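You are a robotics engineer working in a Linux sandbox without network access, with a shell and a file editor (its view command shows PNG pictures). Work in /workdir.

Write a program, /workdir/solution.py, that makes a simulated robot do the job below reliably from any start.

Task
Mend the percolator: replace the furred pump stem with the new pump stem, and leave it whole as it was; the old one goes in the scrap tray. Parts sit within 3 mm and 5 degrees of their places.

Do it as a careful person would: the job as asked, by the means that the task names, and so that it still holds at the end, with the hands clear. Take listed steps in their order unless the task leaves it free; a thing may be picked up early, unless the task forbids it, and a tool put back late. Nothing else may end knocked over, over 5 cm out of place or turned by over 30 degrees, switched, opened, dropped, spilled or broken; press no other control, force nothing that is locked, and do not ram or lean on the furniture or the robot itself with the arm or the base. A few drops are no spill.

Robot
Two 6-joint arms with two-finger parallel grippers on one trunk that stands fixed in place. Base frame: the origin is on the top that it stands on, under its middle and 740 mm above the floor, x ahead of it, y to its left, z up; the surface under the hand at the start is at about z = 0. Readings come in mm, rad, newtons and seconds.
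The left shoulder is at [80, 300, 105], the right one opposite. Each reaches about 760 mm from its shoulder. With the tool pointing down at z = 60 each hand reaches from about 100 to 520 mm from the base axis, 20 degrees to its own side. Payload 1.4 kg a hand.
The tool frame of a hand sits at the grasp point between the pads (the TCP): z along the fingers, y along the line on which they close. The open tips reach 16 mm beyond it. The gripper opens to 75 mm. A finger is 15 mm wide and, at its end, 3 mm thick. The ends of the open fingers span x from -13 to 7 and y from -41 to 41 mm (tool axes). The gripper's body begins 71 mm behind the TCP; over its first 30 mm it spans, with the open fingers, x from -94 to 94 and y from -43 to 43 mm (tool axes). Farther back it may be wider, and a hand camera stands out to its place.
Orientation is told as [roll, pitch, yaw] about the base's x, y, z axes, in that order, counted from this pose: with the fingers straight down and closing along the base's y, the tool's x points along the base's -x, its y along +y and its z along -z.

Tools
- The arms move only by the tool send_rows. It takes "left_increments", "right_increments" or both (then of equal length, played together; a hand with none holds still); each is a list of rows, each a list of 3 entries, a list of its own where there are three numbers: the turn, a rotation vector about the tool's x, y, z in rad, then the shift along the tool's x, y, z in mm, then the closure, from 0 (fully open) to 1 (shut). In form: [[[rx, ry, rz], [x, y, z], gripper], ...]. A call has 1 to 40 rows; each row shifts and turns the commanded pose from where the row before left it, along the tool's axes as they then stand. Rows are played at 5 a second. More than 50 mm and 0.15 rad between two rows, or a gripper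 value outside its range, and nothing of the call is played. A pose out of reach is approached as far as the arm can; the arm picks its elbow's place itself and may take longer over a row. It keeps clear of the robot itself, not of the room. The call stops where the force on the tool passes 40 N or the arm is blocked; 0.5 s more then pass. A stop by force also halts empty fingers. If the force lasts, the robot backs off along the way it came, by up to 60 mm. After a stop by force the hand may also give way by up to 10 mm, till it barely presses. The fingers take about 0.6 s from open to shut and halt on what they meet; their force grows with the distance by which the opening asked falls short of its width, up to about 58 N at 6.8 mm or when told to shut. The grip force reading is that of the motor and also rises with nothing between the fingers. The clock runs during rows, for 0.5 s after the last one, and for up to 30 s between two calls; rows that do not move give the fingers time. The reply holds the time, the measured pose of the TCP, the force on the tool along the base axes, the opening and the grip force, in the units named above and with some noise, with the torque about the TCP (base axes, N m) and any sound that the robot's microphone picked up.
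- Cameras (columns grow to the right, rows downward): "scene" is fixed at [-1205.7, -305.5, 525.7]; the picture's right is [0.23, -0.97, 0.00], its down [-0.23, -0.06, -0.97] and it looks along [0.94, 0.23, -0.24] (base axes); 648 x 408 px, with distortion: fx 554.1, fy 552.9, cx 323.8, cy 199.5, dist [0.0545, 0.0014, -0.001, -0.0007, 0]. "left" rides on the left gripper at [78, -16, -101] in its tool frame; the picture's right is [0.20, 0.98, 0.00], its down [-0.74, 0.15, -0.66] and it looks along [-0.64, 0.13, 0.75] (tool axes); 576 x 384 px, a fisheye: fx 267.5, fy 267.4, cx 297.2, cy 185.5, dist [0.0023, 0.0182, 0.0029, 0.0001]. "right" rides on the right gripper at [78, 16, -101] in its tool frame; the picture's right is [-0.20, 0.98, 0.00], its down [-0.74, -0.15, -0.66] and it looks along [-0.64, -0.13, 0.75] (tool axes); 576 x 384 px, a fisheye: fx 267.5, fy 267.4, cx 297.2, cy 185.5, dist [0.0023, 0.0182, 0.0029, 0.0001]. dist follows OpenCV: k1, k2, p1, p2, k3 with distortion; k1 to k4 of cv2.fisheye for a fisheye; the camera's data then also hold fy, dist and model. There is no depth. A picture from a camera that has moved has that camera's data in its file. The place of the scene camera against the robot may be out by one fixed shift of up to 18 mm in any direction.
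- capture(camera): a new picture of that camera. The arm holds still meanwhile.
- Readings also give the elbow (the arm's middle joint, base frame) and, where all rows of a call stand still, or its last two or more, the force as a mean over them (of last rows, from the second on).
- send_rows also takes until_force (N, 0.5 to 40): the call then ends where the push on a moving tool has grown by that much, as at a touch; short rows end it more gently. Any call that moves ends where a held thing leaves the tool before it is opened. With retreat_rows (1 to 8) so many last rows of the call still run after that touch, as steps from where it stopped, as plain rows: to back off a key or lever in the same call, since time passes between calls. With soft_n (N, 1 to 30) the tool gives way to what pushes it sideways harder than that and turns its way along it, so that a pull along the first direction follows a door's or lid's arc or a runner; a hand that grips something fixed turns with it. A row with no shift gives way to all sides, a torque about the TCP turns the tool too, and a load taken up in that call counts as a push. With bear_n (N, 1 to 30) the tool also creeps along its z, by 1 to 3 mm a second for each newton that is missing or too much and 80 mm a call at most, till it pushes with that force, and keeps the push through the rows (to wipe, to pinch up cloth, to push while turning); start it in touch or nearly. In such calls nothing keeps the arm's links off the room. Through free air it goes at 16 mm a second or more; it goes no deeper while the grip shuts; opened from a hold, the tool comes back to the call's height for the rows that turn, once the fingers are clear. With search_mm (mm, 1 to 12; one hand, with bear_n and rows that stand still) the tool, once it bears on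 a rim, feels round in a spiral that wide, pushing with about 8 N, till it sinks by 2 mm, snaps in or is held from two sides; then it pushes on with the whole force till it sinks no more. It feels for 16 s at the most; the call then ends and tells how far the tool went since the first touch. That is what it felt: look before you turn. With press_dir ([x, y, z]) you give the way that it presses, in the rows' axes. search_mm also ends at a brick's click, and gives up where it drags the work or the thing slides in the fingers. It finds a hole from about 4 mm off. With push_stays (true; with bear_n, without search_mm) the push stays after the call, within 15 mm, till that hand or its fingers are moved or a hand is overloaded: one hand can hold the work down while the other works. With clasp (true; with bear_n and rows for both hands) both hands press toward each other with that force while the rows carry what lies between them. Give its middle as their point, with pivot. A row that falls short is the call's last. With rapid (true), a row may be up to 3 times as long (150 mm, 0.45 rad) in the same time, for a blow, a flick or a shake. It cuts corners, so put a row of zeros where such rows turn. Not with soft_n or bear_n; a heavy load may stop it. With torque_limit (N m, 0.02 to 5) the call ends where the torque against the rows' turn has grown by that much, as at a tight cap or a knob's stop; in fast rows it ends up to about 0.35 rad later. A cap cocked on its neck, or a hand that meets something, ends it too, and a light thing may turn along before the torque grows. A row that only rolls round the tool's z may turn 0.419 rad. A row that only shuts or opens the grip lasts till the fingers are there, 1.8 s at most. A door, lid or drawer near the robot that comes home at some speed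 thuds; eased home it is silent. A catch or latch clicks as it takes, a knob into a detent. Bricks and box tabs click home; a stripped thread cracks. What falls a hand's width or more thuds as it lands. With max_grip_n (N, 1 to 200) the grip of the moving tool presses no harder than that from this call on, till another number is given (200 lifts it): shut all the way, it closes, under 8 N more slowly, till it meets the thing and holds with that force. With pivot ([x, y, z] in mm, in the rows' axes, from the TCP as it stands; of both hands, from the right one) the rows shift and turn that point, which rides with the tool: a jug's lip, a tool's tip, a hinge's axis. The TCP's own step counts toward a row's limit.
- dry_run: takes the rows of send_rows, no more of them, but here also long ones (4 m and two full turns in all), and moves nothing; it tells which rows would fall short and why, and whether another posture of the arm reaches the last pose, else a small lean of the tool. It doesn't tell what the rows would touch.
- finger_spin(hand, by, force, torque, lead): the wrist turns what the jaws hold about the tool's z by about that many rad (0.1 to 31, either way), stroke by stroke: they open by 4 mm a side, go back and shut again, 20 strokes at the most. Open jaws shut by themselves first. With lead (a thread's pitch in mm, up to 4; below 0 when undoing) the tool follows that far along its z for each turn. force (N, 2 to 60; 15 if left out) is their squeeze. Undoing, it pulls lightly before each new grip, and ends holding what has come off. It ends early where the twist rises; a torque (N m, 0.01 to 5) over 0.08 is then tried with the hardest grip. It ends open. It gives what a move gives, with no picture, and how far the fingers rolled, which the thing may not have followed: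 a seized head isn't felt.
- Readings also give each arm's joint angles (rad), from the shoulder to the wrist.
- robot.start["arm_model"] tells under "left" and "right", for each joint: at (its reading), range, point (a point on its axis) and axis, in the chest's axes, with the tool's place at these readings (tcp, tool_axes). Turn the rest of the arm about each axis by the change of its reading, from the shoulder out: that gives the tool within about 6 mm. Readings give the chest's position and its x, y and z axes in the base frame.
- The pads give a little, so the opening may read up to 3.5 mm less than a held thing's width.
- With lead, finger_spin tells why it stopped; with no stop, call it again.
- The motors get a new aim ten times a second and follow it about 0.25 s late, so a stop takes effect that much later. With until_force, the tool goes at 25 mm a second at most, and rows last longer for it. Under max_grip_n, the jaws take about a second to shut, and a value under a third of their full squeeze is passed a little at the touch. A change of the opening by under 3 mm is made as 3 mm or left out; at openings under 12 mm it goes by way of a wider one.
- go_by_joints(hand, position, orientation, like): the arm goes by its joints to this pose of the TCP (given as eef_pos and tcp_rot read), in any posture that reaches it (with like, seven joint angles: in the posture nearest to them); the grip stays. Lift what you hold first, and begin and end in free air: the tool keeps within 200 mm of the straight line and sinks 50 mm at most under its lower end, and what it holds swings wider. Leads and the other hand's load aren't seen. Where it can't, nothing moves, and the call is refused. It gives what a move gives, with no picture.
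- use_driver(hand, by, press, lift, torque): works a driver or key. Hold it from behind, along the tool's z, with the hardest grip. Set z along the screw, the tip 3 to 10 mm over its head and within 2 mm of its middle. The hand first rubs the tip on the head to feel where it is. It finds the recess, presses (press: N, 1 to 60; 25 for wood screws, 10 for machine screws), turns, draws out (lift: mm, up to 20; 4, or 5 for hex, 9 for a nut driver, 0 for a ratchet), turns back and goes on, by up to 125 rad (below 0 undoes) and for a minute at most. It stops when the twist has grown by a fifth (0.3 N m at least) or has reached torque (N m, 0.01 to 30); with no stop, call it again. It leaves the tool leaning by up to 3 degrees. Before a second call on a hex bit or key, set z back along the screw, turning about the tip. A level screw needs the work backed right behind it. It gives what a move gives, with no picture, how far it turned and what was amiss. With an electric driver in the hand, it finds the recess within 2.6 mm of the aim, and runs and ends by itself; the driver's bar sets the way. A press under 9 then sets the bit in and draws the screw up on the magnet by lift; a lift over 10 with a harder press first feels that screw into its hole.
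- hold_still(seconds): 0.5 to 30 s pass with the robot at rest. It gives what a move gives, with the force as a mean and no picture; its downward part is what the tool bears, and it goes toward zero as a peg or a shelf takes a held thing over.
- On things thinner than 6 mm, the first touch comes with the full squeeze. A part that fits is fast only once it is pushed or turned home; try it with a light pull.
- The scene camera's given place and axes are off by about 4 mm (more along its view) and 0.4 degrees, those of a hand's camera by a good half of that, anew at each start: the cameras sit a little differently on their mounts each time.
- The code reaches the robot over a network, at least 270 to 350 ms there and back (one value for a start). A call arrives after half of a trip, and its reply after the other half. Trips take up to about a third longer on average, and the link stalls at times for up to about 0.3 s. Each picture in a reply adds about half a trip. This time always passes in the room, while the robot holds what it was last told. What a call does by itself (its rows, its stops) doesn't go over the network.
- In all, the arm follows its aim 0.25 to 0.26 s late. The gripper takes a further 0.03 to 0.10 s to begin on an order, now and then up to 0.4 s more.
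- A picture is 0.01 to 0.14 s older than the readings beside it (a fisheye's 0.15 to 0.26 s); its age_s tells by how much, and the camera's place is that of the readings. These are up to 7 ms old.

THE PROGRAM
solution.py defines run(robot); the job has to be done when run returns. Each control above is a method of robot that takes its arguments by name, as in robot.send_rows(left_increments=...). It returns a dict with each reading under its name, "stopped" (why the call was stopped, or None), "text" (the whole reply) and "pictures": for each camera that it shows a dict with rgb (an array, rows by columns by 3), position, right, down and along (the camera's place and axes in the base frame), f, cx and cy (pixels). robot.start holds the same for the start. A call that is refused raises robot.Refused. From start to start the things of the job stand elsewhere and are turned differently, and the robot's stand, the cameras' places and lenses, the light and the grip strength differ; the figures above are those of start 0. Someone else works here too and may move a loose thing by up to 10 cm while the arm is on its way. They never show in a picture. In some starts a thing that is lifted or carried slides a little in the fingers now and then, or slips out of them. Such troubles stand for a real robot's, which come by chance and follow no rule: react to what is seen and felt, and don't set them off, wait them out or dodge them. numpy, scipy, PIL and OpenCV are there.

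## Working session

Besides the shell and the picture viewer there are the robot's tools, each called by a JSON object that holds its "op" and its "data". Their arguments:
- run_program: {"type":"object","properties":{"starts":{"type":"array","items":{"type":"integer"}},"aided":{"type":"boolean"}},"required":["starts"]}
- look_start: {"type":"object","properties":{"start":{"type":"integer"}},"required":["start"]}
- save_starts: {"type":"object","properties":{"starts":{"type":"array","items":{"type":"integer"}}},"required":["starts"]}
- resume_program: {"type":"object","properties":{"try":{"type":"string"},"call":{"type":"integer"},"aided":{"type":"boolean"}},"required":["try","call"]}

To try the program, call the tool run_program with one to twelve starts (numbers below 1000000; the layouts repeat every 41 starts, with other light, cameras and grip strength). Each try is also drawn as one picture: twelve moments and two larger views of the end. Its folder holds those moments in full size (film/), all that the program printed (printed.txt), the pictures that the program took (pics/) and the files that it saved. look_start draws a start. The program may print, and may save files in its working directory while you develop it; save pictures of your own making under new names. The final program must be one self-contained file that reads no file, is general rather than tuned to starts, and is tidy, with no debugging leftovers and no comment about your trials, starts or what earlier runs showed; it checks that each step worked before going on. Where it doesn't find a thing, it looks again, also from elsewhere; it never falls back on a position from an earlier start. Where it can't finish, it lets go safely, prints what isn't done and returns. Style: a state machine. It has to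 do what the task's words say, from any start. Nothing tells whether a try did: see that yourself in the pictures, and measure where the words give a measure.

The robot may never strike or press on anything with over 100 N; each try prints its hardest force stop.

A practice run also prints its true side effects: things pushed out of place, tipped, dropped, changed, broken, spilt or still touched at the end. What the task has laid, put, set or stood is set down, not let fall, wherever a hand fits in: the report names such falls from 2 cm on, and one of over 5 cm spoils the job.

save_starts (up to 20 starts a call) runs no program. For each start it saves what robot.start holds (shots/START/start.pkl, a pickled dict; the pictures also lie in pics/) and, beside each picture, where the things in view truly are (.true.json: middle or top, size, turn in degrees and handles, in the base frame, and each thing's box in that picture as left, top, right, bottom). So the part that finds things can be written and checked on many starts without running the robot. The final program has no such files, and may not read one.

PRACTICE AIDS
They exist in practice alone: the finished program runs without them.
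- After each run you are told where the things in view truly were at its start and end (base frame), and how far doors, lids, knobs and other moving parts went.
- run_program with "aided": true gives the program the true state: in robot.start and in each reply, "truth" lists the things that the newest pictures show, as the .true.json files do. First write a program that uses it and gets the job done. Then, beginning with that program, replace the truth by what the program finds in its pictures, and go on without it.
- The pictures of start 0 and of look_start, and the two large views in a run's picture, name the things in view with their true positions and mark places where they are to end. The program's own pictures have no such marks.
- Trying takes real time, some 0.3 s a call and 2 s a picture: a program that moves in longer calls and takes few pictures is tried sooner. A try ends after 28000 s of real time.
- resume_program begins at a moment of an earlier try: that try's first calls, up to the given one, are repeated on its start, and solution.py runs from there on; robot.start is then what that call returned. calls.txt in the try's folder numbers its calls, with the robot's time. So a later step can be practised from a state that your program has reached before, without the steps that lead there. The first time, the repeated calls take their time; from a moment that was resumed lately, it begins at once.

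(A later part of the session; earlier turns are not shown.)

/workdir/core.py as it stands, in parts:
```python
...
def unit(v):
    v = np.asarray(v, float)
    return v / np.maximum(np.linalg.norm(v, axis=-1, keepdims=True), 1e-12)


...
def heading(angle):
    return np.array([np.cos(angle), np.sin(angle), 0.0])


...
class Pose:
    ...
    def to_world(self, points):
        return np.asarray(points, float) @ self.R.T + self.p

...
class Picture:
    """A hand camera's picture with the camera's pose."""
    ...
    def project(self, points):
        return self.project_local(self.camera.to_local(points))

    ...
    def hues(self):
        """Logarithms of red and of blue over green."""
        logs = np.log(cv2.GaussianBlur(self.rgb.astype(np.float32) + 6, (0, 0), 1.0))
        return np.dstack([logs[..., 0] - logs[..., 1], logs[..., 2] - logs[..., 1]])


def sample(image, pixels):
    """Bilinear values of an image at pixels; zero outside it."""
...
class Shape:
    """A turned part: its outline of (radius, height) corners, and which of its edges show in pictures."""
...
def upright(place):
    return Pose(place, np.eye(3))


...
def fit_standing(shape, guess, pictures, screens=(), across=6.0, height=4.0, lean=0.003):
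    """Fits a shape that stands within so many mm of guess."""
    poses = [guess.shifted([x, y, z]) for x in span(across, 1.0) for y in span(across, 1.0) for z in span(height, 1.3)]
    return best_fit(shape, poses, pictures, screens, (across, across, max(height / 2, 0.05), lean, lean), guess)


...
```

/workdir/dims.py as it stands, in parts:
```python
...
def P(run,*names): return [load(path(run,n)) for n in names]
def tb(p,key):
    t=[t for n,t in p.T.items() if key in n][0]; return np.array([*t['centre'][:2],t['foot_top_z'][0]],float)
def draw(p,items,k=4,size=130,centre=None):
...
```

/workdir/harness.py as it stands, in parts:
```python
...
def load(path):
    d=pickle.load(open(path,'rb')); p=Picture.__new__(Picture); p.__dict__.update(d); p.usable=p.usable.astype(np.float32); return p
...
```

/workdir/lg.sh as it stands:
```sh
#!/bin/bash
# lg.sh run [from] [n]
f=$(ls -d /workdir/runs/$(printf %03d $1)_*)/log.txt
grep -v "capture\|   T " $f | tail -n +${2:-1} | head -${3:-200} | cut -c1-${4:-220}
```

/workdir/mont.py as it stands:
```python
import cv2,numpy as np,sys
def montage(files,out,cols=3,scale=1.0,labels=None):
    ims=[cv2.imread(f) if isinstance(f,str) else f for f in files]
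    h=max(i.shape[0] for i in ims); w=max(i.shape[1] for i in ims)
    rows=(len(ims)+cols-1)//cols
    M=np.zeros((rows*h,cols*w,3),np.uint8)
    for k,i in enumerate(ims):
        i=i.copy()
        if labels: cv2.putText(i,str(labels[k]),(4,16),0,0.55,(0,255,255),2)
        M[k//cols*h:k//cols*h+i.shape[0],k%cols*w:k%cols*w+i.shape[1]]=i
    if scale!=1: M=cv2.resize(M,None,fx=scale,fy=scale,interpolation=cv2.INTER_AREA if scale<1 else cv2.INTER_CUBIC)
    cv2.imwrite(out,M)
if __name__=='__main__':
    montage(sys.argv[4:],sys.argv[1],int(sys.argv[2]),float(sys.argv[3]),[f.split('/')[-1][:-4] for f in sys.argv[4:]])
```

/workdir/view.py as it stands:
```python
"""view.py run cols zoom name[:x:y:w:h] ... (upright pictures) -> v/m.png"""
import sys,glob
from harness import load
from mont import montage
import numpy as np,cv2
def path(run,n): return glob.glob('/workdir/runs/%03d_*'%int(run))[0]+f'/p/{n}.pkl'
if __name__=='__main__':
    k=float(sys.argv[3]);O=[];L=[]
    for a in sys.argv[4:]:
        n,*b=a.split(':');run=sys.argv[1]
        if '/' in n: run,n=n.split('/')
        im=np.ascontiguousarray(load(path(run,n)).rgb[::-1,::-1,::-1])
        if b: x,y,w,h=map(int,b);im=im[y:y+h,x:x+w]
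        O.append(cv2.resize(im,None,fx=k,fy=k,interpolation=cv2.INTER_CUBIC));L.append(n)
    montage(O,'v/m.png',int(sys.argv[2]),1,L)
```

```bash
cd /workdir && ./lg.sh 17 | grep -v " send "
```

```text
fit bas [-0.1 -0.7 -2.9] 0.7167832167832168
   miss [-0.4  0.5 -0.6] [-0.4  0.6 -0.6] [-0.1  0.6 -0.2] lag [ 0.9  0.5 -0.1] ang 0.11
   miss [-0.4  0.4 -0.3] [ 0.4 -0.2  0.5] [ 0.4 -0.2  0.6] lag [ 0.7  0.8 -0.1] ang 0.19
inhand [12.3  0.4 38.4] moved [ 0.3  0.3 -0.7] lean [ 0.8  0.  57.3] q 0.82
pot [ 0.3 -1.9 -2.6] 0.88 stem [-2.  -0.5  4. ] 0.76
pot [ 3.   2.4 -4.3] 0.74 stem [-0.9 -2.   4. ] 0.78
pot [-1.   0.3 -1.4] 0.48 stem [-2.6 -0.5  4. ] 0.67
CHECKPOINT thread call 154
   miss [ 0.8 -0.3  0.1] [ 0.4 -0.3  0.5] [0.1 0.3 0.1] [0.1 0.3 0.1] lag [1.7 0.4 0.3] ang 0.31
TRIAL (0, 0) before -0.0 -0.5 after 0.5 -0.4 z -11.9 in [ 0.1 -0.8  0.6] [324.0, 152.0, 73.0] 0
inhand [12.3  0.2 38.4] moved [ 0.1 -0.2 -0. ] lean [ 0.2  0.2 57.3] q 0.86
   miss [-0.   0.2  1.1] [-0.  -0.1 -0.4] [-0.  -0.1 -0.4] lag [1.7 0.5 1.3] ang 0.38
TRIAL (0, 1.5) before -0.2 1.4 after 0.6 1.9 z -11.6 in [ 1.3 -0.5  0.5] [325.0, 153.0, 73.0] 0
inhand [12.3  0.2 38.4] moved [ 0. -0. -0.] lean [ 0.3  0.1 57.3] q 0.85
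   miss [-1.2 -0.  -0.7] [ 0.  -0.1  0.8] [ 0.  -0.1  0.8] [0.5 0.1 0.1] [0.5 0.1 0.1] lag [0.6 0.5 1.6] ang 0.39
TRIAL (0, -1.5) before -0.6 -2.0 after -0.5 -1.4 z -12.2 in [ 1.  -0.6  0.4] [324.0, 152.0, 73.0] 1
inhand [12.4  0.2 38.4] moved [ 0.  -0.   0.1] lean [ 0.3  0.2 57.3] q 0.86
   miss [ 0.4  0.4 -0.3] [ 0.2 -0.6  0.3] [ 0.2 -0.7  0.3] [-1.1  0.1  0.1] [0.1 0.1 0.6] lag [0.5 0.  1.7] ang 0.12
TRIAL (1.5, 0) before 1.4 -0.2 after 1.8 0.3 z -12.0 in [-0.6 -0.7 -0.5] [325.0, 153.0, 73.0] 0
inhand [12.3  0.2 38.4] moved [-0. -0. -0.] lean [-0.2  0.2 57.3] q 0.86
   miss [-1.1 -0.1  0.4] [-0.1  0.3  0.3] [-0.1  0.3  0.3] lag [-0.5 -0.   2.1] ang 0.16
TRIAL (-1.5, 0) before -1.2 -0.3 after -1.8 1.1 z -12.5 in [ 0.3 -0.3 -0.3] [324.0, 153.0, 73.0] 1
inhand [12.3  0.2 38.4] moved [ 0.  0. -0.] lean [-0.2  0.2 57.3] q 0.84
   miss [-0.1  0.   1.2] [ 0.  -0.3  0.3] [ 0.  -0.3  0.3] lag [-0.6 -0.   3.2] ang 0.23
TRIAL (0, 3) before -0.1 3.2 after 0.3 3.4 z -11.5 in [ 0.3 -0.3 -0.1] [325.0, 154.0, 73.0] 1
inhand [12.4  0.2 38.4] moved [ 0. -0. -0.] lean [-0.1  0.2 57.3] q 0.87
   miss [-0.4  0.   0.9] [ 0.1 -0.1  0.1] [ 0.1 -0.1  0.1] lag [-0.9  0.   4. ] ang 0.25
TRIAL (0, -3) before -0.1 -3.2 after 1.3 -2.4 z 1.0 STOP [-0.5 -0.5  0.6] [325.0, 153.0, 73.0] 0
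inhand [12.3  0.2 38.4] moved [-0.   0.   0.1] lean [-0.2  0.1 57.3] q 0.86
   miss [-0.9 -1.  -3.8] [ 0.5 -1.2 -0.2] [ 0.4  0.1 -0.5] [ 0.5  0.1 -0.5] [0.4 0.7 0.1] lag [-0.9 -1.4 -0. ] ang 0.16
TRIAL (3, 0) before 2.9 -0.9 after 3.2 0.8 z -13.2 in [ 1.1 -0.7  0.3] [326.0, 153.0, 73.0] 1
inhand [12.4  0.2 38.4] moved [ 0. -0. -0.] lean [-0.2  0.2 57.3] q 0.87
   miss [-1.9  0.8  1.1] [-0.5  0.6 -0.3] [ 0.1 -0.5 -0.1] [ 0.1 -0.5 -0. ] [0.8 0.4 0.1] lag [-2.8 -0.9  0.7] ang 0.18
TRIAL (-3, 0) before -3.4 -0.8 after -3.7 -0.6 z 0.8 STOP [ 1.1 -0.3  0.4] [325.0, 153.0, 73.0] 0
inhand [12.3  0.2 38.4] moved [-0.  0.  0.] lean [-0.1  0.2 57.3] q 0.83
```

```bash
cd /workdir
cat > t_scale.py <<'E'
from dims import *
def scaled(sh,k,z0):
    f=lambda a:np.array(a,float)*k+(1-k)*np.array([0,z0]*(np.shape(a)[1]//2))
    return Shape(f(sh.outline),f(sh.rings),f(sh.sides) if len(sh.sides) else ())
def scan(name,sh,z0,pics,g,ks,scr=lambda p:()):
    for k in ks:
        s=scaled(sh,k,z0);F=[fit_standing(s,upright(g),[p],scr(p),5,6,0.005) for p in pics];E=np.array([f[0].p-g for f in F])
        print(name,k,'mean',E.mean(0),'sd',np.round(E.std(0),2).tolist(),'q %.2f'%np.mean([f[1] for f in F]))
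pics=P(15,'empty0','empty1','empty2','empty3','old_far','old_hover')+P(17,'tip0','tip1')+P(14,'bas_far','bas_hover','spr_far','spr_hover')
scan('pot',POT,125,pics,tb(pics[0],'percolator pot')-6*heading(-1.08),(0.96,0.97,0.98,0.99,1))
pics=P(15,'A0','A1','A3');scan('A',STEM,60,pics,tb(pics[0],'furred'),(0.98,1,1.02))
pics=P(15,'B0','B1','B3');scan('B',STEM,60,pics,tb(pics[0],'new pump'),(0.98,1,1.02))
pics=P(12,'lid_far','lid_hover','sl4','sl5','sl9','sl3');scan('lid',LID,7,pics,np.array([318,150,119.]),(0.98,0.99,1,1.01,1.02))
E
python t_scale.py
```

```text
pot 0.96 mean [-4.2  2.   2.6] sd [1.43, 1.89, 0.71] q 0.79
pot 0.97 mean [-3.1  1.6  1.3] sd [1.29, 1.85, 0.63] q 0.78
pot 0.98 mean [-1.8  1.2 -0.1] sd [1.19, 1.87, 0.65] q 0.78
pot 0.99 mean [-0.7  0.7 -1.4] sd [1.15, 1.88, 0.64] q 0.78
pot 1 mean [ 0.3  0.2 -2.6] sd [1.29, 1.89, 0.65] q 0.79
A 0.98 mean [-4.1  4.4  4.6] sd [1.17, 0.96, 1.34] q 0.92
A 1 mean [-3.1  3.4  3.4] sd [0.15, 1.08, 0.42] q 0.93
A 1.02 mean [-1.3  1.   1.4] sd [0.54, 0.94, 1.11] q 0.92
B 0.98 mean [-4.4  1.9  2.2] sd [0.95, 0.49, 0.59] q 0.85
B 1 mean [-2.7 -0.6  0.1] sd [0.7, 0.52, 1.27] q 0.85
B 1.02 mean [-0.9 -3.2 -2. ] sd [0.71, 1.05, 1.97] q 0.87
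lid 0.98 mean [-2.8  0.8  3.1] sd [0.66, 0.49, 0.5] q 0.81
lid 0.99 mean [-1.5  0.3  1.7] sd [0.55, 0.56, 0.4] q 0.83
lid 1 mean [-0.3 -0.3  0.1] sd [0.53, 0.74, 0.43] q 0.83
lid 1.01 mean [ 0.9 -0.9 -1.4] sd [0.69, 0.94, 0.51] q 0.83
lid 1.02 mean [ 2.2 -1.5 -2.9] sd [0.99, 1.16, 0.66] q 0.83
```

```bash
cd /workdir && cat > t_scale2.py <<'E'
from t_scale import scaled
from dims import *
E
sed -i 's/^pics=P(15,.empty0/if __name__!="__main__": raise ImportError\n&/' t_scale.py; cat > t_scale2.py <<'E'
from dims import *
names=[(15,n) for n in 'empty0 empty1 empty2 empty3 old_far old_hover A0 A2 old_put3'.split()]+[(17,'tip0'),(17,'tip1')]+[(14,n) for n in 'bas_far bas_hover spr_far spr_hover'.split()]+[(12,n) for n in 'spr_far spr_hover bas_far bas_hover'.split()]
O=[]
for run,n in names:
    p=P(run,n)[0];t=[t for k,t in p.T.items() if 'percolator pot' in k][0];g=tb(p,'percolator pot')-6*heading(np.radians(t['yaw']))
    out=unit((g-p.camera.p)*[1,1,0]);M=np.array([out,np.cross(UP,out),UP])
    e,q=fit_standing(POT,upright(g),[p],(),5,6,0.005);s='%s %s cam %s pot %s lean %s q%.2f'%(run,n,M@(p.camera.p-g-[0,0,125]),M@(e.p-g),M@e.R[:,2]*57,q)
    for key,sh,tag in (('spreader',SPREADER,'spr'),('grounds',BASKET,'bas')):
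        if n.startswith(tag):
            g2=tb(p,key);e2,q=fit_standing(sh,upright(g2),[p],[(POT,e)],5,6,0.005);s+=' | %s %s q%.2f'%(tag,M@(e2.p-g2),q)
    print(s)
    if n.startswith('tip') or n=='bas_hover': O.append(draw(p,[(POT,e)],3,220,e.to_world([0,0,125])))
montage(O,'v/m.png',2,1,['']*20)
E
python t_scale2.py
```

```text
15 empty0 cam [-107.2   -0.   146.8] pot [-0.3 -1.  -2.7] lean [ 0.6  0.2 57. ] q0.85
15 empty1 cam [-50.5  -0.  133.6] pot [-0.8 -0.9 -2.2] lean [ 0.3  0.2 57. ] q0.96
15 empty2 cam [-55.2   0.  153.4] pot [-0.3 -0.8 -2.1] lean [ 0.1  0.1 57. ] q0.95
15 empty3 cam [-175.6    0.   149.9] pot [ 0.9 -0.4 -3.4] lean [ 0.7  0.4 57. ] q0.83
15 old_far cam [-164.4    0.   125.5] pot [-0.6 -1.4 -2.5] lean [ 1.   0.4 57. ] q0.86
15 old_hover cam [-124.5   -0.    86.2] pot [-0.1 -0.1 -1.7] lean [ 0.6  0.3 57. ] q0.74
15 A0 cam [-246.7   -0.    90.4] pot [ 1.5  0.8 -1. ] lean [ 0.4 -0.1 57. ] q0.77
15 A2 cam [-238.8   -0.    66.3] pot [-0.4  1.4 -0.6] lean [ 0.3  0.2 57. ] q0.82
15 old_put3 cam [-258.2    0.   146.5] pot [ 2.   1.7 -1.5] lean [ 0.4 -0.3 57. ] q0.76
17 tip0 cam [-141.1   -0.   138.3] pot [ 2.6  2.2 -4. ] lean [ 0.3 -0.2 57. ] q0.57
17 tip1 cam [-125.1   -0.   137.8] pot [ 1.7 -1.6 -2.9] lean [ 0.1  0.5 57. ] q0.59
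14 bas_far cam [-160.4   -0.   141.3] pot [ 0.7 -1.4 -2.8] lean [ 0.9  0.3 57. ] q0.82 | bas [-0.1 -0.8  0.7] q0.75
14 bas_hover cam [-121.6    0.   101.7] pot [-0.1 -1.3 -1.9] lean [ 0.8  0.3 57. ] q0.74 | bas [-0.4 -0.8  0.9] q0.66
14 spr_far cam [-170.7    0.   139.7] pot [-0.1 -0.5 -3.2] lean [ 0.8  0.3 57. ] q0.80 | spr [-0.2 -0.6 -1.2] q0.70
14 spr_hover cam [-130.6   -0.   100.6] pot [-1.1 -0.3 -2.1] lean [ 0.8  0.2 57. ] q0.75 | spr [-0.4 -0.6 -0.9] q0.71
12 spr_far cam [-180.9    0.   142.5] pot [ 0.7 -0.1 -2.7] lean [ 0.6  0.3 57. ] q0.69 | spr [ 0.6 -0.3 -0.9] q0.74
12 spr_hover cam [-123.1    0.   100.1] pot [ 0.3 -0.9 -1.9] lean [ 0.3  0.3 57. ] q0.68 | spr [-0.1 -1.  -0.6] q0.75
12 bas_far cam [-183.7    0.   149.9] pot [ 0.8  0.1 -2.8] lean [ 0.7  0.3 57. ] q0.72 | bas [ 0.1  0.4 -1.1] q0.63
12 bas_hover cam [-115.1   -0.   105.6] pot [-0.3 -1.6 -1.9] lean [ 0.8  0.2 57. ] q0.77 | bas [ 0.1 -1.3 -0.9] q0.62
```

```bash
cd /workdir && cat > t_handle.py <<'E'
from dims import *
O=[]
for run,n in ((14,'spr_side'),(15,'old_put3'),(14,'bas_side')):
    p=P(run,n)[0];t=[t for k,t in p.T.items() if 'percolator pot' in k][0];d=heading(np.radians(t['yaw']));g=tb(p,'percolator pot')-6*d
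    e,q=fit_standing(POT,upright(g),[p],(),8,6,0.005);print(e.p-g,q)
    R,Z=np.meshgrid(np.arange(-120,120,.5),np.arange(150,0,-.5))
    im=sample(p.rgb.astype(np.float32),p.project(e.p+R[...,None]*d+Z[...,None]*UP)).astype(np.uint8)[:,:,::-1].copy()
    im[::20]//=2;im[:,::20]//=2;O.append(im)
montage(O,'v/m.png',3,1,['']*20)
import json
for s in range(0,41,3):
    st=pickle.load(open(f'shots/{s}/start.pkl','rb'));out=[]
    for h in('right',):
        p=Picture(st['pictures'][h]);T={t['name']:t for t in json.load(open(f'shots/{s}/pics/000_{h}.true.json'))['things']}
        out.append(np.median(p.hues[5:30,230:350].reshape(-1,2),0))
        if 'scrap tray' in T: out.append(sample(p.hues,p.project(np.array([T['scrap tray']['centre']],float)))[0])
    print(s,*[np.round(o,2).tolist() for o in np.array(out,float)])
E
python t_handle.py
```

```text
[ 2.9  1.3 -2.1] 0.8536585365853658
[ 1.8  2.  -1.6] 0.7518796992481203
[ 3.2  2.4 -2. ] 0.6666666666666666
0 [-0.34, -0.09] [0.0, 0.0]
3 [-0.29, -0.09] [0.0, 0.0]
6 [-0.33, 0.01] [0.81, 0.0]
9 [-0.31, -0.04] [0.94, -0.08]
12 [-0.38, 0.01] [0.87, -0.02]
15 [-0.42, -0.04] [0.94, -0.06]
18 [-0.28, -0.01] [0.81, -0.05]
21 [-0.43, 0.02] [0.96, -0.06]
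24 [-0.44, -0.01] [0.91, -0.04]
27 [-0.26, -0.08] [0.91, -0.1]
30 [-0.27, -0.05] [0.9, -0.14]
33 [-0.35, -0.01] [0.88, -0.06]
36 [-0.35, 0.01] [0.94, -0.04]
39 [-0.4, -0.05] [0.85, -0.08]
```

View /workdir/v/m.png

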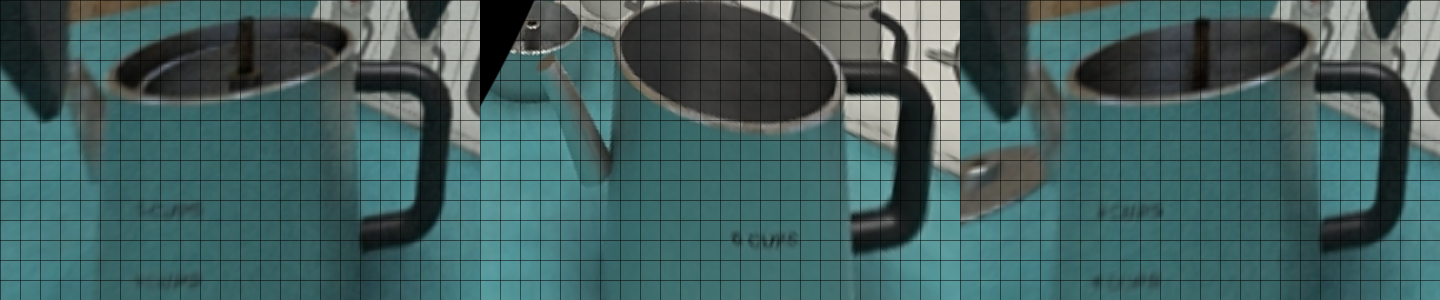

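```bash
cd /workdir && ls -la . src
```

```text
.:
total 208
drwxr-xr-x  9 agent agent  4096 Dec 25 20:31 .
drwxr-xr-x 22 root  root   4096 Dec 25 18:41 ..
drwxr-xr-x  2 agent agent  4096 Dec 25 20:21 __pycache__
-rw-r--r--  1 agent agent   226 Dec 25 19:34 build.py
-rw-r--r--  1 agent agent  1787 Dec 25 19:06 cam.py
-rw-r--r--  1 agent agent 38903 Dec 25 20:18 core.py
-rw-r--r--  1 agent agent  2641 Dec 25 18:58 dev.py
-rw-r--r--  1 agent agent  3300 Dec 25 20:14 dims.py
-rw-r--r--  1 agent agent  4560 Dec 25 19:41 exp1.py
-rw-r--r--  1 agent agent  4229 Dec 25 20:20 exp2.py
-rw-r--r--  1 agent agent  1326 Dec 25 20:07 exp3.py
-rw-r--r--  1 agent agent  2747 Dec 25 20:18 exp4.py
-rw-r--r--  1 agent agent  2661 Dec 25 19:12 fit.py
-rw-r--r--  1 agent agent  2751 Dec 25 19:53 harness.py
-rw-r--r--  1 agent agent  1988 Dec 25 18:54 kin.py
-rwxr-xr-x  1 agent agent   173 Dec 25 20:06 lg.sh
-rw-r--r--  1 agent agent   775 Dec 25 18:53 mont.py
drwxr-xr-x  2 agent agent  4096 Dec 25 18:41 pics
drwxr-xr-x 18 agent agent  4096 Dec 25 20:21 runs
-rw-r--r--  1 agent agent  4545 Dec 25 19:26 sfm.py
drwxr-xr-x 43 agent agent  4096 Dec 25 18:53 shots
-rw-r--r--  1 agent agent   395 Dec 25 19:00 show.py
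-rw-r--r--  1 agent agent    63 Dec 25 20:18 solution.py
drwxr-xr-x  2 agent agent  4096 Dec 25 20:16 src
drwxr-xr-x  3 agent agent  4096 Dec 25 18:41 start0
-rw-r--r--  1 agent agent   413 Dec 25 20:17 t_bas.py
-rw-r--r--  1 agent agent  1057 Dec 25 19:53 t_body.py
-rw-r--r--  1 agent agent  1724 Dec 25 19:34 t_cal.py
-rw-r--r--  1 agent agent   909 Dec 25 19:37 t_cal2.py
-rw-r--r--  1 agent agent  1051 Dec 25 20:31 t_handle.py
-rw-r--r--  1 agent agent   636 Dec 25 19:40 t_ik.py
-rw-r--r--  1 agent agent  1076 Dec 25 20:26 t_scale.py
-rw-r--r--  1 agent agent  1032 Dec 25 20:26 t_scale2.py
-rw-r--r--  1 agent agent  1025 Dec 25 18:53 tab.py
-rw-r--r--  1 agent agent  1885 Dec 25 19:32 tips.py
-rw-r--r--  1 agent agent  3068 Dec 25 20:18 train.py
drwxr-xr-x  2 agent agent  4096 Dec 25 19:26 v
-rw-r--r--  1 agent agent   678 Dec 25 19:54 view.py
-rw-r--r--  1 agent agent   388 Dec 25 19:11 zoom.py

src:
total 64
drwxr-xr-x 2 agent agent 4096 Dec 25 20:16 .
drwxr-xr-x 9 agent agent 4096 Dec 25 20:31 ..
-rw-r--r-- 1 agent agent 1356 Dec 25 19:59 00_head.py
-rw-r--r-- 1 agent agent 5929 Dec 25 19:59 10_geometry.py
-rw-r--r-- 1 agent agent 9874 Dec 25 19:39 20_pictures.py
-rw-r--r-- 1 agent agent 8707 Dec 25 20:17 25_shapes.py
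-rw-r--r-- 1 agent agent 1161 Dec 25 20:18 26_parts.py
-rw-r--r-- 1 agent agent 4805 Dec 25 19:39 30_arm.py
-rw-r--r-- 1 agent agent 7059 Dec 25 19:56 40_room.py
```

```bash
cd /workdir && cat src/00_head.py src/10_geometry.py src/20_pictures.py
```

```text
"""Replaces the pump stem of a percolator."""

import itertools
from functools import cached_property

import cv2
import numpy as np
from scipy import ndimage
from scipy.sparse import coo_matrix
from scipy.sparse.csgraph import connected_components
from scipy.spatial import cKDTree
from scipy.spatial.transform import Rotation

# The gripper in the tool frame (mm); a finger's y counts from its pad.
FINGERTIP_CORNERS = np.array([[5.7, -39.5, 16.0], [5.7, 39.5, 16.0]])
FINGER_SOLIDS = [
    [(6, 0, 16), (6, 3, 16), (-4, 0, 16), (-4, 2, 16), (7, 0, 0), (7, 6, 0), (-13, 0, 0), (-13, 3, 0)],
    [(7, 0, 0), (7, 6, 0), (-13, 0, 0), (11, 0, -52), (11, 25, -52), (-62, 0, -58), (11, 25, -70), (11, 0, -70)],
]
PALM_SOLID = [(x, y, z) for x in (-45, 34) for y in (-46, 46) for z in (-71, -100)]
# Balls (x, y, z, radius) that cover a finger, and the rest of the hand.
FINGER_BALLS = np.array([(1, 2, 11, 5), (-3, 3, 0, 9), (-8, 5, -15, 13), (-2, 10, -33, 13), (-24, 6, -33, 13),
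                         (-1, 12, -55, 15), (-28, 10, -55, 15), (-54, 6, -58, 15), (-80, 4, -67, 13)], float)
HAND_BALLS = np.array([(x, y, -88, 22) for x in (-26, 16) for y in (-28, 28)]
                      + [(0, 0, z, 34) for z in (-118, -150, -186)] + [(55, 0, -120, 16), (86, 0, -110, 28)], float)

UP = np.array([0.0, 0.0, 1.0])
FINGERS_DOWN = np.diag([-1.0, 1.0, -1.0])
def unit(v):
    v = np.asarray(v, float)
    return v / np.maximum(np.linalg.norm(v, axis=-1, keepdims=True), 1e-12)


def length(v):
    return float(np.linalg.norm(v))


def at_height(point, z):
    return np.array([point[0], point[1], z], float)


def heading(angle):
    return np.array([np.cos(angle), np.sin(angle), 0.0])


def bearing(v):
    return float(np.arctan2(v[1], v[0]))


def wrap(angle):
    return (angle + np.pi) % (2 * np.pi) - np.pi


def turn(rotvec):
    """Rotation matrices of rotation vectors."""
    rotvec = np.asarray(rotvec, float)
    return Rotation.from_rotvec(rotvec.reshape(-1, 3)).as_matrix().reshape(rotvec.shape + (3,))


def turn_of(matrix):
    return Rotation.from_matrix(matrix).as_rotvec()


def turn_between(a, b):
    """The least rotation that takes direction a to direction b."""
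    axis = np.cross(a, b)
    return turn(unit(axis) * np.arctan2(length(axis), np.dot(a, b)))


def lean_of(axis):
    """Degrees between an axis and the vertical."""
    return float(np.degrees(np.arccos(np.clip(axis[2], -1, 1))))


def orthonormal(matrix):
    u, _, vt = np.linalg.svd(np.asarray(matrix, float))
    return u @ vt


def pointing(yaw, pitch, roll=0.0):
    """Tool axes with the fingers raised by pitch degrees from straight down towards yaw (rad)."""
    return (turn([0, 0, yaw]) @ turn([0, -np.radians(pitch), 0]) @ FINGERS_DOWN
            @ turn([0, 0, np.radians(roll)]))


class Pose:
    """A place p and axes R."""

    def __init__(self, p, R):
        self.p, self.R = np.array(p, float), np.array(R, float)

    def __mul__(self, other):
        return Pose(self.p + self.R @ other.p, self.R @ other.R)

    def inverse(self):
        return Pose(-self.R.T @ self.p, self.R.T)

    def to_world(self, points):
        return np.asarray(points, float) @ self.R.T + self.p

    def to_local(self, points):
        return (np.asarray(points, float) - self.p) @ self.R

    def shifted(self, shift):
        return Pose(self.p + shift, self.R)

    def towards(self, other, share):
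        return Pose(self.p + share * (other.p - self.p),
                    self.R @ turn(share * turn_of(self.R.T @ other.R)))

    def angle_to(self, other):
        return length(turn_of(self.R.T @ other.R))


class Chain:
    """Kinematics of one arm, and how its true joint angles differ from the motors' readings."""

    JOINTS = [0, 1, 3, 4, 5, 6]
    SAG = np.radians([0, 0.05, 0.09, 0.4, 0.65, 0])  # rad for each N m of the links' weight

    def __init__(self, model, chest):
        self.zero = np.array(model["at"])[self.JOINTS]
        self.limits = np.array(model["range"])[self.JOINTS]
        self.points = chest.to_world(np.array(model["point"])[self.JOINTS])
        self.axes = unit(np.array(model["axis"])[self.JOINTS]) @ chest.R.T
        self.tool = chest * Pose(model["tcp"], orthonormal(np.transpose(model["tool_axes"])))
        self.base = at_height(self.points[0], 0)
        self.offsets, self.shift = np.zeros(6), np.zeros(3)

    def frames(self, q):
        """Tool place and axes, and the joints' points and axes, for each row of joint angles."""
        q = np.atleast_2d(q)
        turns = turn((q - self.zero)[:, :, None] * self.axes)
        R, shift = np.tile(np.eye(3), (len(q), 1, 1)), np.zeros((len(q), 3))
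        points, axes = np.empty((2, len(q), 6, 3))
        for j in range(6):
            points[:, j], axes[:, j] = R @ self.points[j] + shift, R @ self.axes[j]
            R = R @ turns[:, j]
            shift = points[:, j] - R @ self.points[j]
        return R @ self.tool.p + shift, R @ self.tool.R, points, axes

    def pose(self, q):
        p, R, _, _ = self.frames(q)
        return Pose(p[0], R[0])

    def slack(self, q):
        """True less read joint angles."""
        tcp, _, points, axes = self.frames(q)
        weights = [(1, 1.2, (points[:, 1] + points[:, 2]) / 2), (2, 0.9, (points[:, 2] + points[:, 3]) / 2),
                   (3, 0.7, points[:, 3]), (5, 0.7, (points[:, 5] + tcp) / 2)]
        torque = np.zeros((len(tcp), 6))
        for last, mass, centre in weights:
            moments = np.cross(centre[:, None] - points, [0, 0, -0.0098 * mass])
            torque[:, :last + 1] += np.sum(moments * axes, axis=2)[:, :last + 1]
        return self.offsets + self.SAG * torque

    def true_pose(self, read_pose, q):
        """Where the tool truly is at these readings."""
        return (read_pose * self.pose(q).inverse() * self.pose(q + self.slack(q)[0])).shifted(self.shift)

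    def solve(self, poses):
        """Read joint angles that truly give these poses, and their least distance to a joint's end."""
        p, R = np.array([t.p for t in poses]) - self.shift, np.array([t.R for t in poses])
        q = np.tile([0, 0.4, 1.3, 1.0, 1.57, 0.0], (len(p), 1))
        q[:, 0] = self.zero[0] + self.axes[0, 2] * (
            np.arctan2(p[:, 1] - self.base[1], p[:, 0] - self.base[0]) - bearing(self.tool.p - self.base))
        for _ in range(30):
            tcp, axes_now, points, axes = self.frames(q)
            error = np.hstack([(p - tcp) / 200, turn_of(R @ axes_now.transpose(0, 2, 1))])
            if np.abs(error).max() < 1e-5:
                break
            jacobian = np.concatenate([np.cross(axes, tcp[:, None] - points) / 200, axes], axis=2)
            step = np.linalg.solve(jacobian @ jacobian.transpose(0, 2, 1) + 1e-3 * np.eye(6),
                                   jacobian @ error[:, :, None])[:, :, 0]
            step /= np.maximum(1, np.abs(step).max(axis=1, keepdims=True) / 0.5)
            q = np.clip(q + step, self.limits[:, 0] - 0.2, self.limits[:, 1] + 0.2)
        read = q - self.slack(q - self.offsets)
        both = np.stack([q, read])
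        room = np.minimum(both - self.limits[:, 0], self.limits[:, 1] - both).min(axis=(0, 2))
        room = np.minimum(room, (read[:, 2] - 0.45) / 2)
        return read, np.where(np.abs(error).max(axis=1) < 2e-3, room, -1.0)
class Picture:
    """A hand camera's picture with the camera's pose."""

    def __init__(self, data):
        self.rgb = np.asarray(data["rgb"], np.uint8)
        self.focus = np.array([data["f"], data["fy"]], float)
        self.centre = np.array([data["cx"], data["cy"]], float)
        self.dist = np.array(data["dist"], float)
        self.read_pose = Pose(data["position"], orthonormal(
            np.transpose([data["right"], data["down"], data["along"]])))
        self.camera = self.read_pose
        self.tool = None
        self.arm = None
        self.q = None
        self.usable = None

    def bend(self, angle):
        a2, k = angle * angle, self.dist
        return 1 + a2 * (k[0] + a2 * (k[1] + a2 * (k[2] + a2 * k[3])))

    def project_local(self, points):
        across = np.hypot(points[..., 0], points[..., 1]) + 1e-9
        angle = np.minimum(np.arctan2(across, points[..., 2]), 1.6)
        return points[..., :2] * (angle * self.bend(angle) / across)[..., None] * self.focus + self.centre

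    def project(self, points):
        return self.project_local(self.camera.to_local(points))

    def local_rays(self, pixels):
        flat = (np.asarray(pixels, float) - self.centre) / self.focus
        bent = np.linalg.norm(flat, axis=-1) + 1e-12
        angle = bent
        for _ in range(8):
            angle = bent / self.bend(angle)
        return np.concatenate([flat * (np.sin(angle) / bent)[..., None], np.cos(angle)[..., None]], axis=-1)

    def rays(self, pixels):
        return self.local_rays(pixels) @ self.camera.R.T

    def mask_own_hand(self, width):
        """Marks the pixels that show the room, not the fingers or the dark corners."""
        rows, cols = self.rgb.shape[:2]
        mask = np.zeros((rows, cols), np.uint8)
        cv2.circle(mask, tuple(int(c) for c in self.centre), int(1.1 * self.focus[0]), 1, -1)
        mask[:2], mask[-2:], mask[:, :2], mask[:, -2:] = 0, 0, 0, 0
        hand = np.zeros_like(mask)
        solids = [np.array(solid, float) * [1, side, 1] + [0, side * width / 2, 0]
                  for solid in FINGER_SOLIDS for side in (-1, 1)] + [np.array(PALM_SOLID, float)]
        for solid in solids:
            between = (solid[:, None] + solid[None]).reshape(-1, 3) / 2
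            outline = cv2.convexHull(np.round(self.project(self.tool.to_world(between))).astype(np.int32))
            cv2.fillConvexPoly(hand, outline, 1)
        self.usable = (mask & (1 - cv2.dilate(hand, np.ones((5, 5), np.uint8)))).astype(np.float32)

    @cached_property
    def tones(self):
        """Smoothed colours on a scale that doesn't depend on the exposure."""
        rgb = self.rgb.astype(np.float32) + 4
        level = np.percentile(rgb[self.usable > 0].mean(axis=1), 50)
        return cv2.GaussianBlur(100 * np.sqrt(rgb / level), (0, 0), 0.7).astype(np.float32)

    @cached_property
    def slopes(self):
        """Products of the colour gradients (xx, xy, yy) and the mask."""
        gx = cv2.Sobel(self.tones, cv2.CV_32F, 1, 0, scale=1 / 8)
        gy = cv2.Sobel(self.tones, cv2.CV_32F, 0, 1, scale=1 / 8)
        return np.dstack([(gx * gx).sum(2), (gx * gy).sum(2), (gy * gy).sum(2), self.usable])

    @cached_property
    def hues(self):
        """Logarithms of red and of blue over green."""
        logs = np.log(cv2.GaussianBlur(self.rgb.astype(np.float32) + 6, (0, 0), 1.0))
        return np.dstack([logs[..., 0] - logs[..., 1], logs[..., 2] - logs[..., 1]])


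def sample(image, pixels):
    """Bilinear values of an image at pixels; zero outside it."""
    flat = pixels.reshape(-1, 2)
    grid = np.zeros((-(-len(flat) // 1024) * 1024, 2), np.float32)
    grid[:len(flat)] = flat
    values = cv2.remap(image, grid.reshape(-1, 1024, 2), None, cv2.INTER_LINEAR)
    return values.reshape(len(grid), -1)[:len(flat)].reshape(pixels.shape[:-1] + image.shape[2:])


def robust_fit(residuals, x, prior, spread, scale, rounds):
    """Gauss-Newton with Cauchy weights on the rows of residuals(x) and a normal prior on x."""
    x, spread = np.array(x, float), np.asarray(spread, float)
    for _ in range(rounds):
        now = residuals(x)
        weights = 1 / np.sqrt(1 + np.sum(now * now, axis=1, keepdims=True) / scale ** 2) / scale
        steps = np.diag(np.minimum(spread, 1.0) * 1e-3)
        jacobian = np.stack([((residuals(x + step) - now) * weights).ravel() * s / step.sum()
                             for step, s in zip(steps, spread)], axis=1)
        normal = jacobian.T @ jacobian + np.eye(len(x))
        x -= spread * np.linalg.solve(normal, jacobian.T @ (now * weights).ravel() + (x - prior) / spread)
    return x


def find_fingertips(pictures):
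    """Pixels of the two open fingertips, from pictures that differ in all but the hand."""
    first = pictures[0]
    light = np.percentile([p.rgb.max(axis=2) / np.median(p.rgb.max(axis=2)) for p in pictures], 60, axis=0)
    tips = []
    for corner in FINGERTIP_CORNERS:
        left, top = np.round(first.project(first.tool.to_world(corner))).astype(int) - 20
        patch = cv2.resize(light[top:top + 45, left:left + 41], None, fx=6, fy=6, interpolation=cv2.INTER_CUBIC)
        dark = patch < (np.percentile(patch, 4) + np.percentile(patch, 60)) / 2
        _, labels, stats, _ = cv2.connectedComponentsWithStats(dark.astype(np.uint8))
        rows, cols = np.nonzero(labels == 1 + np.argmax(stats[1:, cv2.CC_STAT_AREA]))
        tip = np.array([cols[rows < rows.min() + 9].mean(), rows.min()])
        tips.append((tip + 0.5) / 6 - 0.5 + [left, top])
    return np.array(tips)


def track_features(pictures):
    """Picture numbers, track numbers and camera rays of features that several pictures share."""
    sift, matcher = cv2.SIFT_create(1500, contrastThreshold=0.02, enable_precise_upscale=True), cv2.BFMatcher()
    rays, marks = [], []
    for picture in pictures:
        grey = cv2.normalize(cv2.cvtColor(picture.rgb, cv2.COLOR_RGB2GRAY), None, 0, 255, cv2.NORM_MINMAX)
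        points, described = sift.detectAndCompute(
            grey, cv2.erode(picture.usable.astype(np.uint8), np.ones((13, 13), np.uint8)))
        rays.append(picture.local_rays(np.array([k.pt for k in points]).reshape(-1, 2)))
        marks.append(described)
    first = np.cumsum([0] + [len(r) for r in rays])
    links = [np.zeros((0, 2), int)]
    for i, j in itertools.combinations(range(len(pictures)), 2):
        if min(len(rays[i]), len(rays[j])) < 20 or pictures[i].camera.R[:, 2] @ pictures[j].camera.R[:, 2] < 0.6:
            continue
        pairs = np.array([(a.queryIdx, a.trainIdx) for a, b in matcher.knnMatch(marks[i], marks[j], k=2)
                          if a.distance < 0.72 * b.distance], int).reshape(-1, 2)
        a, b = rays[i][pairs[:, 0]], rays[j][pairs[:, 1]]
        if len(pairs) < 15:
            continue
        _, good = cv2.findEssentialMat(a[:, :2] / a[:, 2:], b[:, :2] / b[:, 2:], np.eye(3), cv2.RANSAC, 0.999, 0.003)
        if good is not None and good.sum() >= 12:
            links.append(pairs[good.ravel() > 0] + [first[i], first[j]])
    links = np.concatenate(links)
    _, track = connected_components(coo_matrix((np.ones(len(links)), links.T), shape=(first[-1],) * 2), directed=False)
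    view = np.repeat(np.arange(len(pictures)), np.diff(first))
    seen = np.zeros((track.max() + 1, len(pictures)), int)
    np.add.at(seen, (track, view), 1)
    keep = ((seen.sum(axis=1) >= 2) & (seen.max(axis=1) == 1))[track]
    return view[keep], np.unique(track[keep], return_inverse=True)[1], np.concatenate(rays)[keep]


def triangulate(origins, rays, track):
    across = np.eye(3) - rays[:, :, None] * rays[:, None]
    member = coo_matrix((np.ones(len(track)), (track, np.arange(len(track))))).tocsr()
    matrices = (member @ across.reshape(-1, 9)).reshape(-1, 3, 3) + 1e-9 * np.eye(3)
    return np.linalg.solve(matrices, (member @ (across @ origins[:, :, None])[:, :, 0])[:, :, None])[:, :, 0]


def calibrate(chain, read_mount, pictures):
    """Sets the chain's joint offsets from the features in these pictures.

    Returns the camera's true mount, the features' median error in pixels and their number.
    """
    view, track, rays = track_features(pictures)
    if len(view) < 100:
        return read_mount, np.inf, len(view)
    tips = find_fingertips(pictures)
    q = np.array([p.q for p in pictures])
    chain.offsets = np.zeros(6)
    sagged = q + chain.slack(q)
    residue = [p.read_pose * read_mount.inverse() * chain.pose(p.q).inverse() for p in pictures]
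    residue_p, residue_R = np.array([r.p for r in residue]), np.array([r.R for r in residue])

    def mount_of(x):
        return Pose(read_mount.p + x[9:12], turn(x[6:9]) @ read_mount.R)

    def residuals(x):
        mount = mount_of(x)
        p, R, _, _ = chain.frames(sagged + x[:6])
        places = (residue_R @ (p + R @ mount.p)[:, :, None])[:, :, 0] + residue_p
        world_rays = ((residue_R @ R @ mount.R)[view] @ rays[:, :, None])[:, :, 0]
        sight = unit(triangulate(places[view], world_rays, track)[track] - places[view])
        return np.cross(sight, world_rays) * pictures[0].focus[0]

    def tip_residuals(m):
        return pictures[0].project_local(mount_of(np.r_[np.zeros(6), m]).to_local(FINGERTIP_CORNERS)) - tips

    mount_error = robust_fit(tip_residuals, np.zeros(6), 0, [0.004] * 3 + [2.0] * 3, 4.0, 3)
    mount_error = robust_fit(tip_residuals, mount_error, 0, [0.004] * 3 + [2.0] * 3, 0.7, 4)
    offsets = np.zeros(6)
    spread = np.radians([0.3, 0.5, 0.5, 3, 3, 3]) * np.sqrt(200 / len(view))
    for scale in (6.0, 2.0, 0.8):
        offsets = robust_fit(lambda o: residuals(np.r_[o, mount_error]), offsets, 0, spread, scale, 5)
    x = np.r_[offsets, mount_error]
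    chain.offsets = x[:6]
    chain.shift = chain.tool.p - chain.pose(chain.zero + chain.offsets).p
    return mount_of(x), float(np.median(np.linalg.norm(residuals(x), axis=1))), len(view)
```

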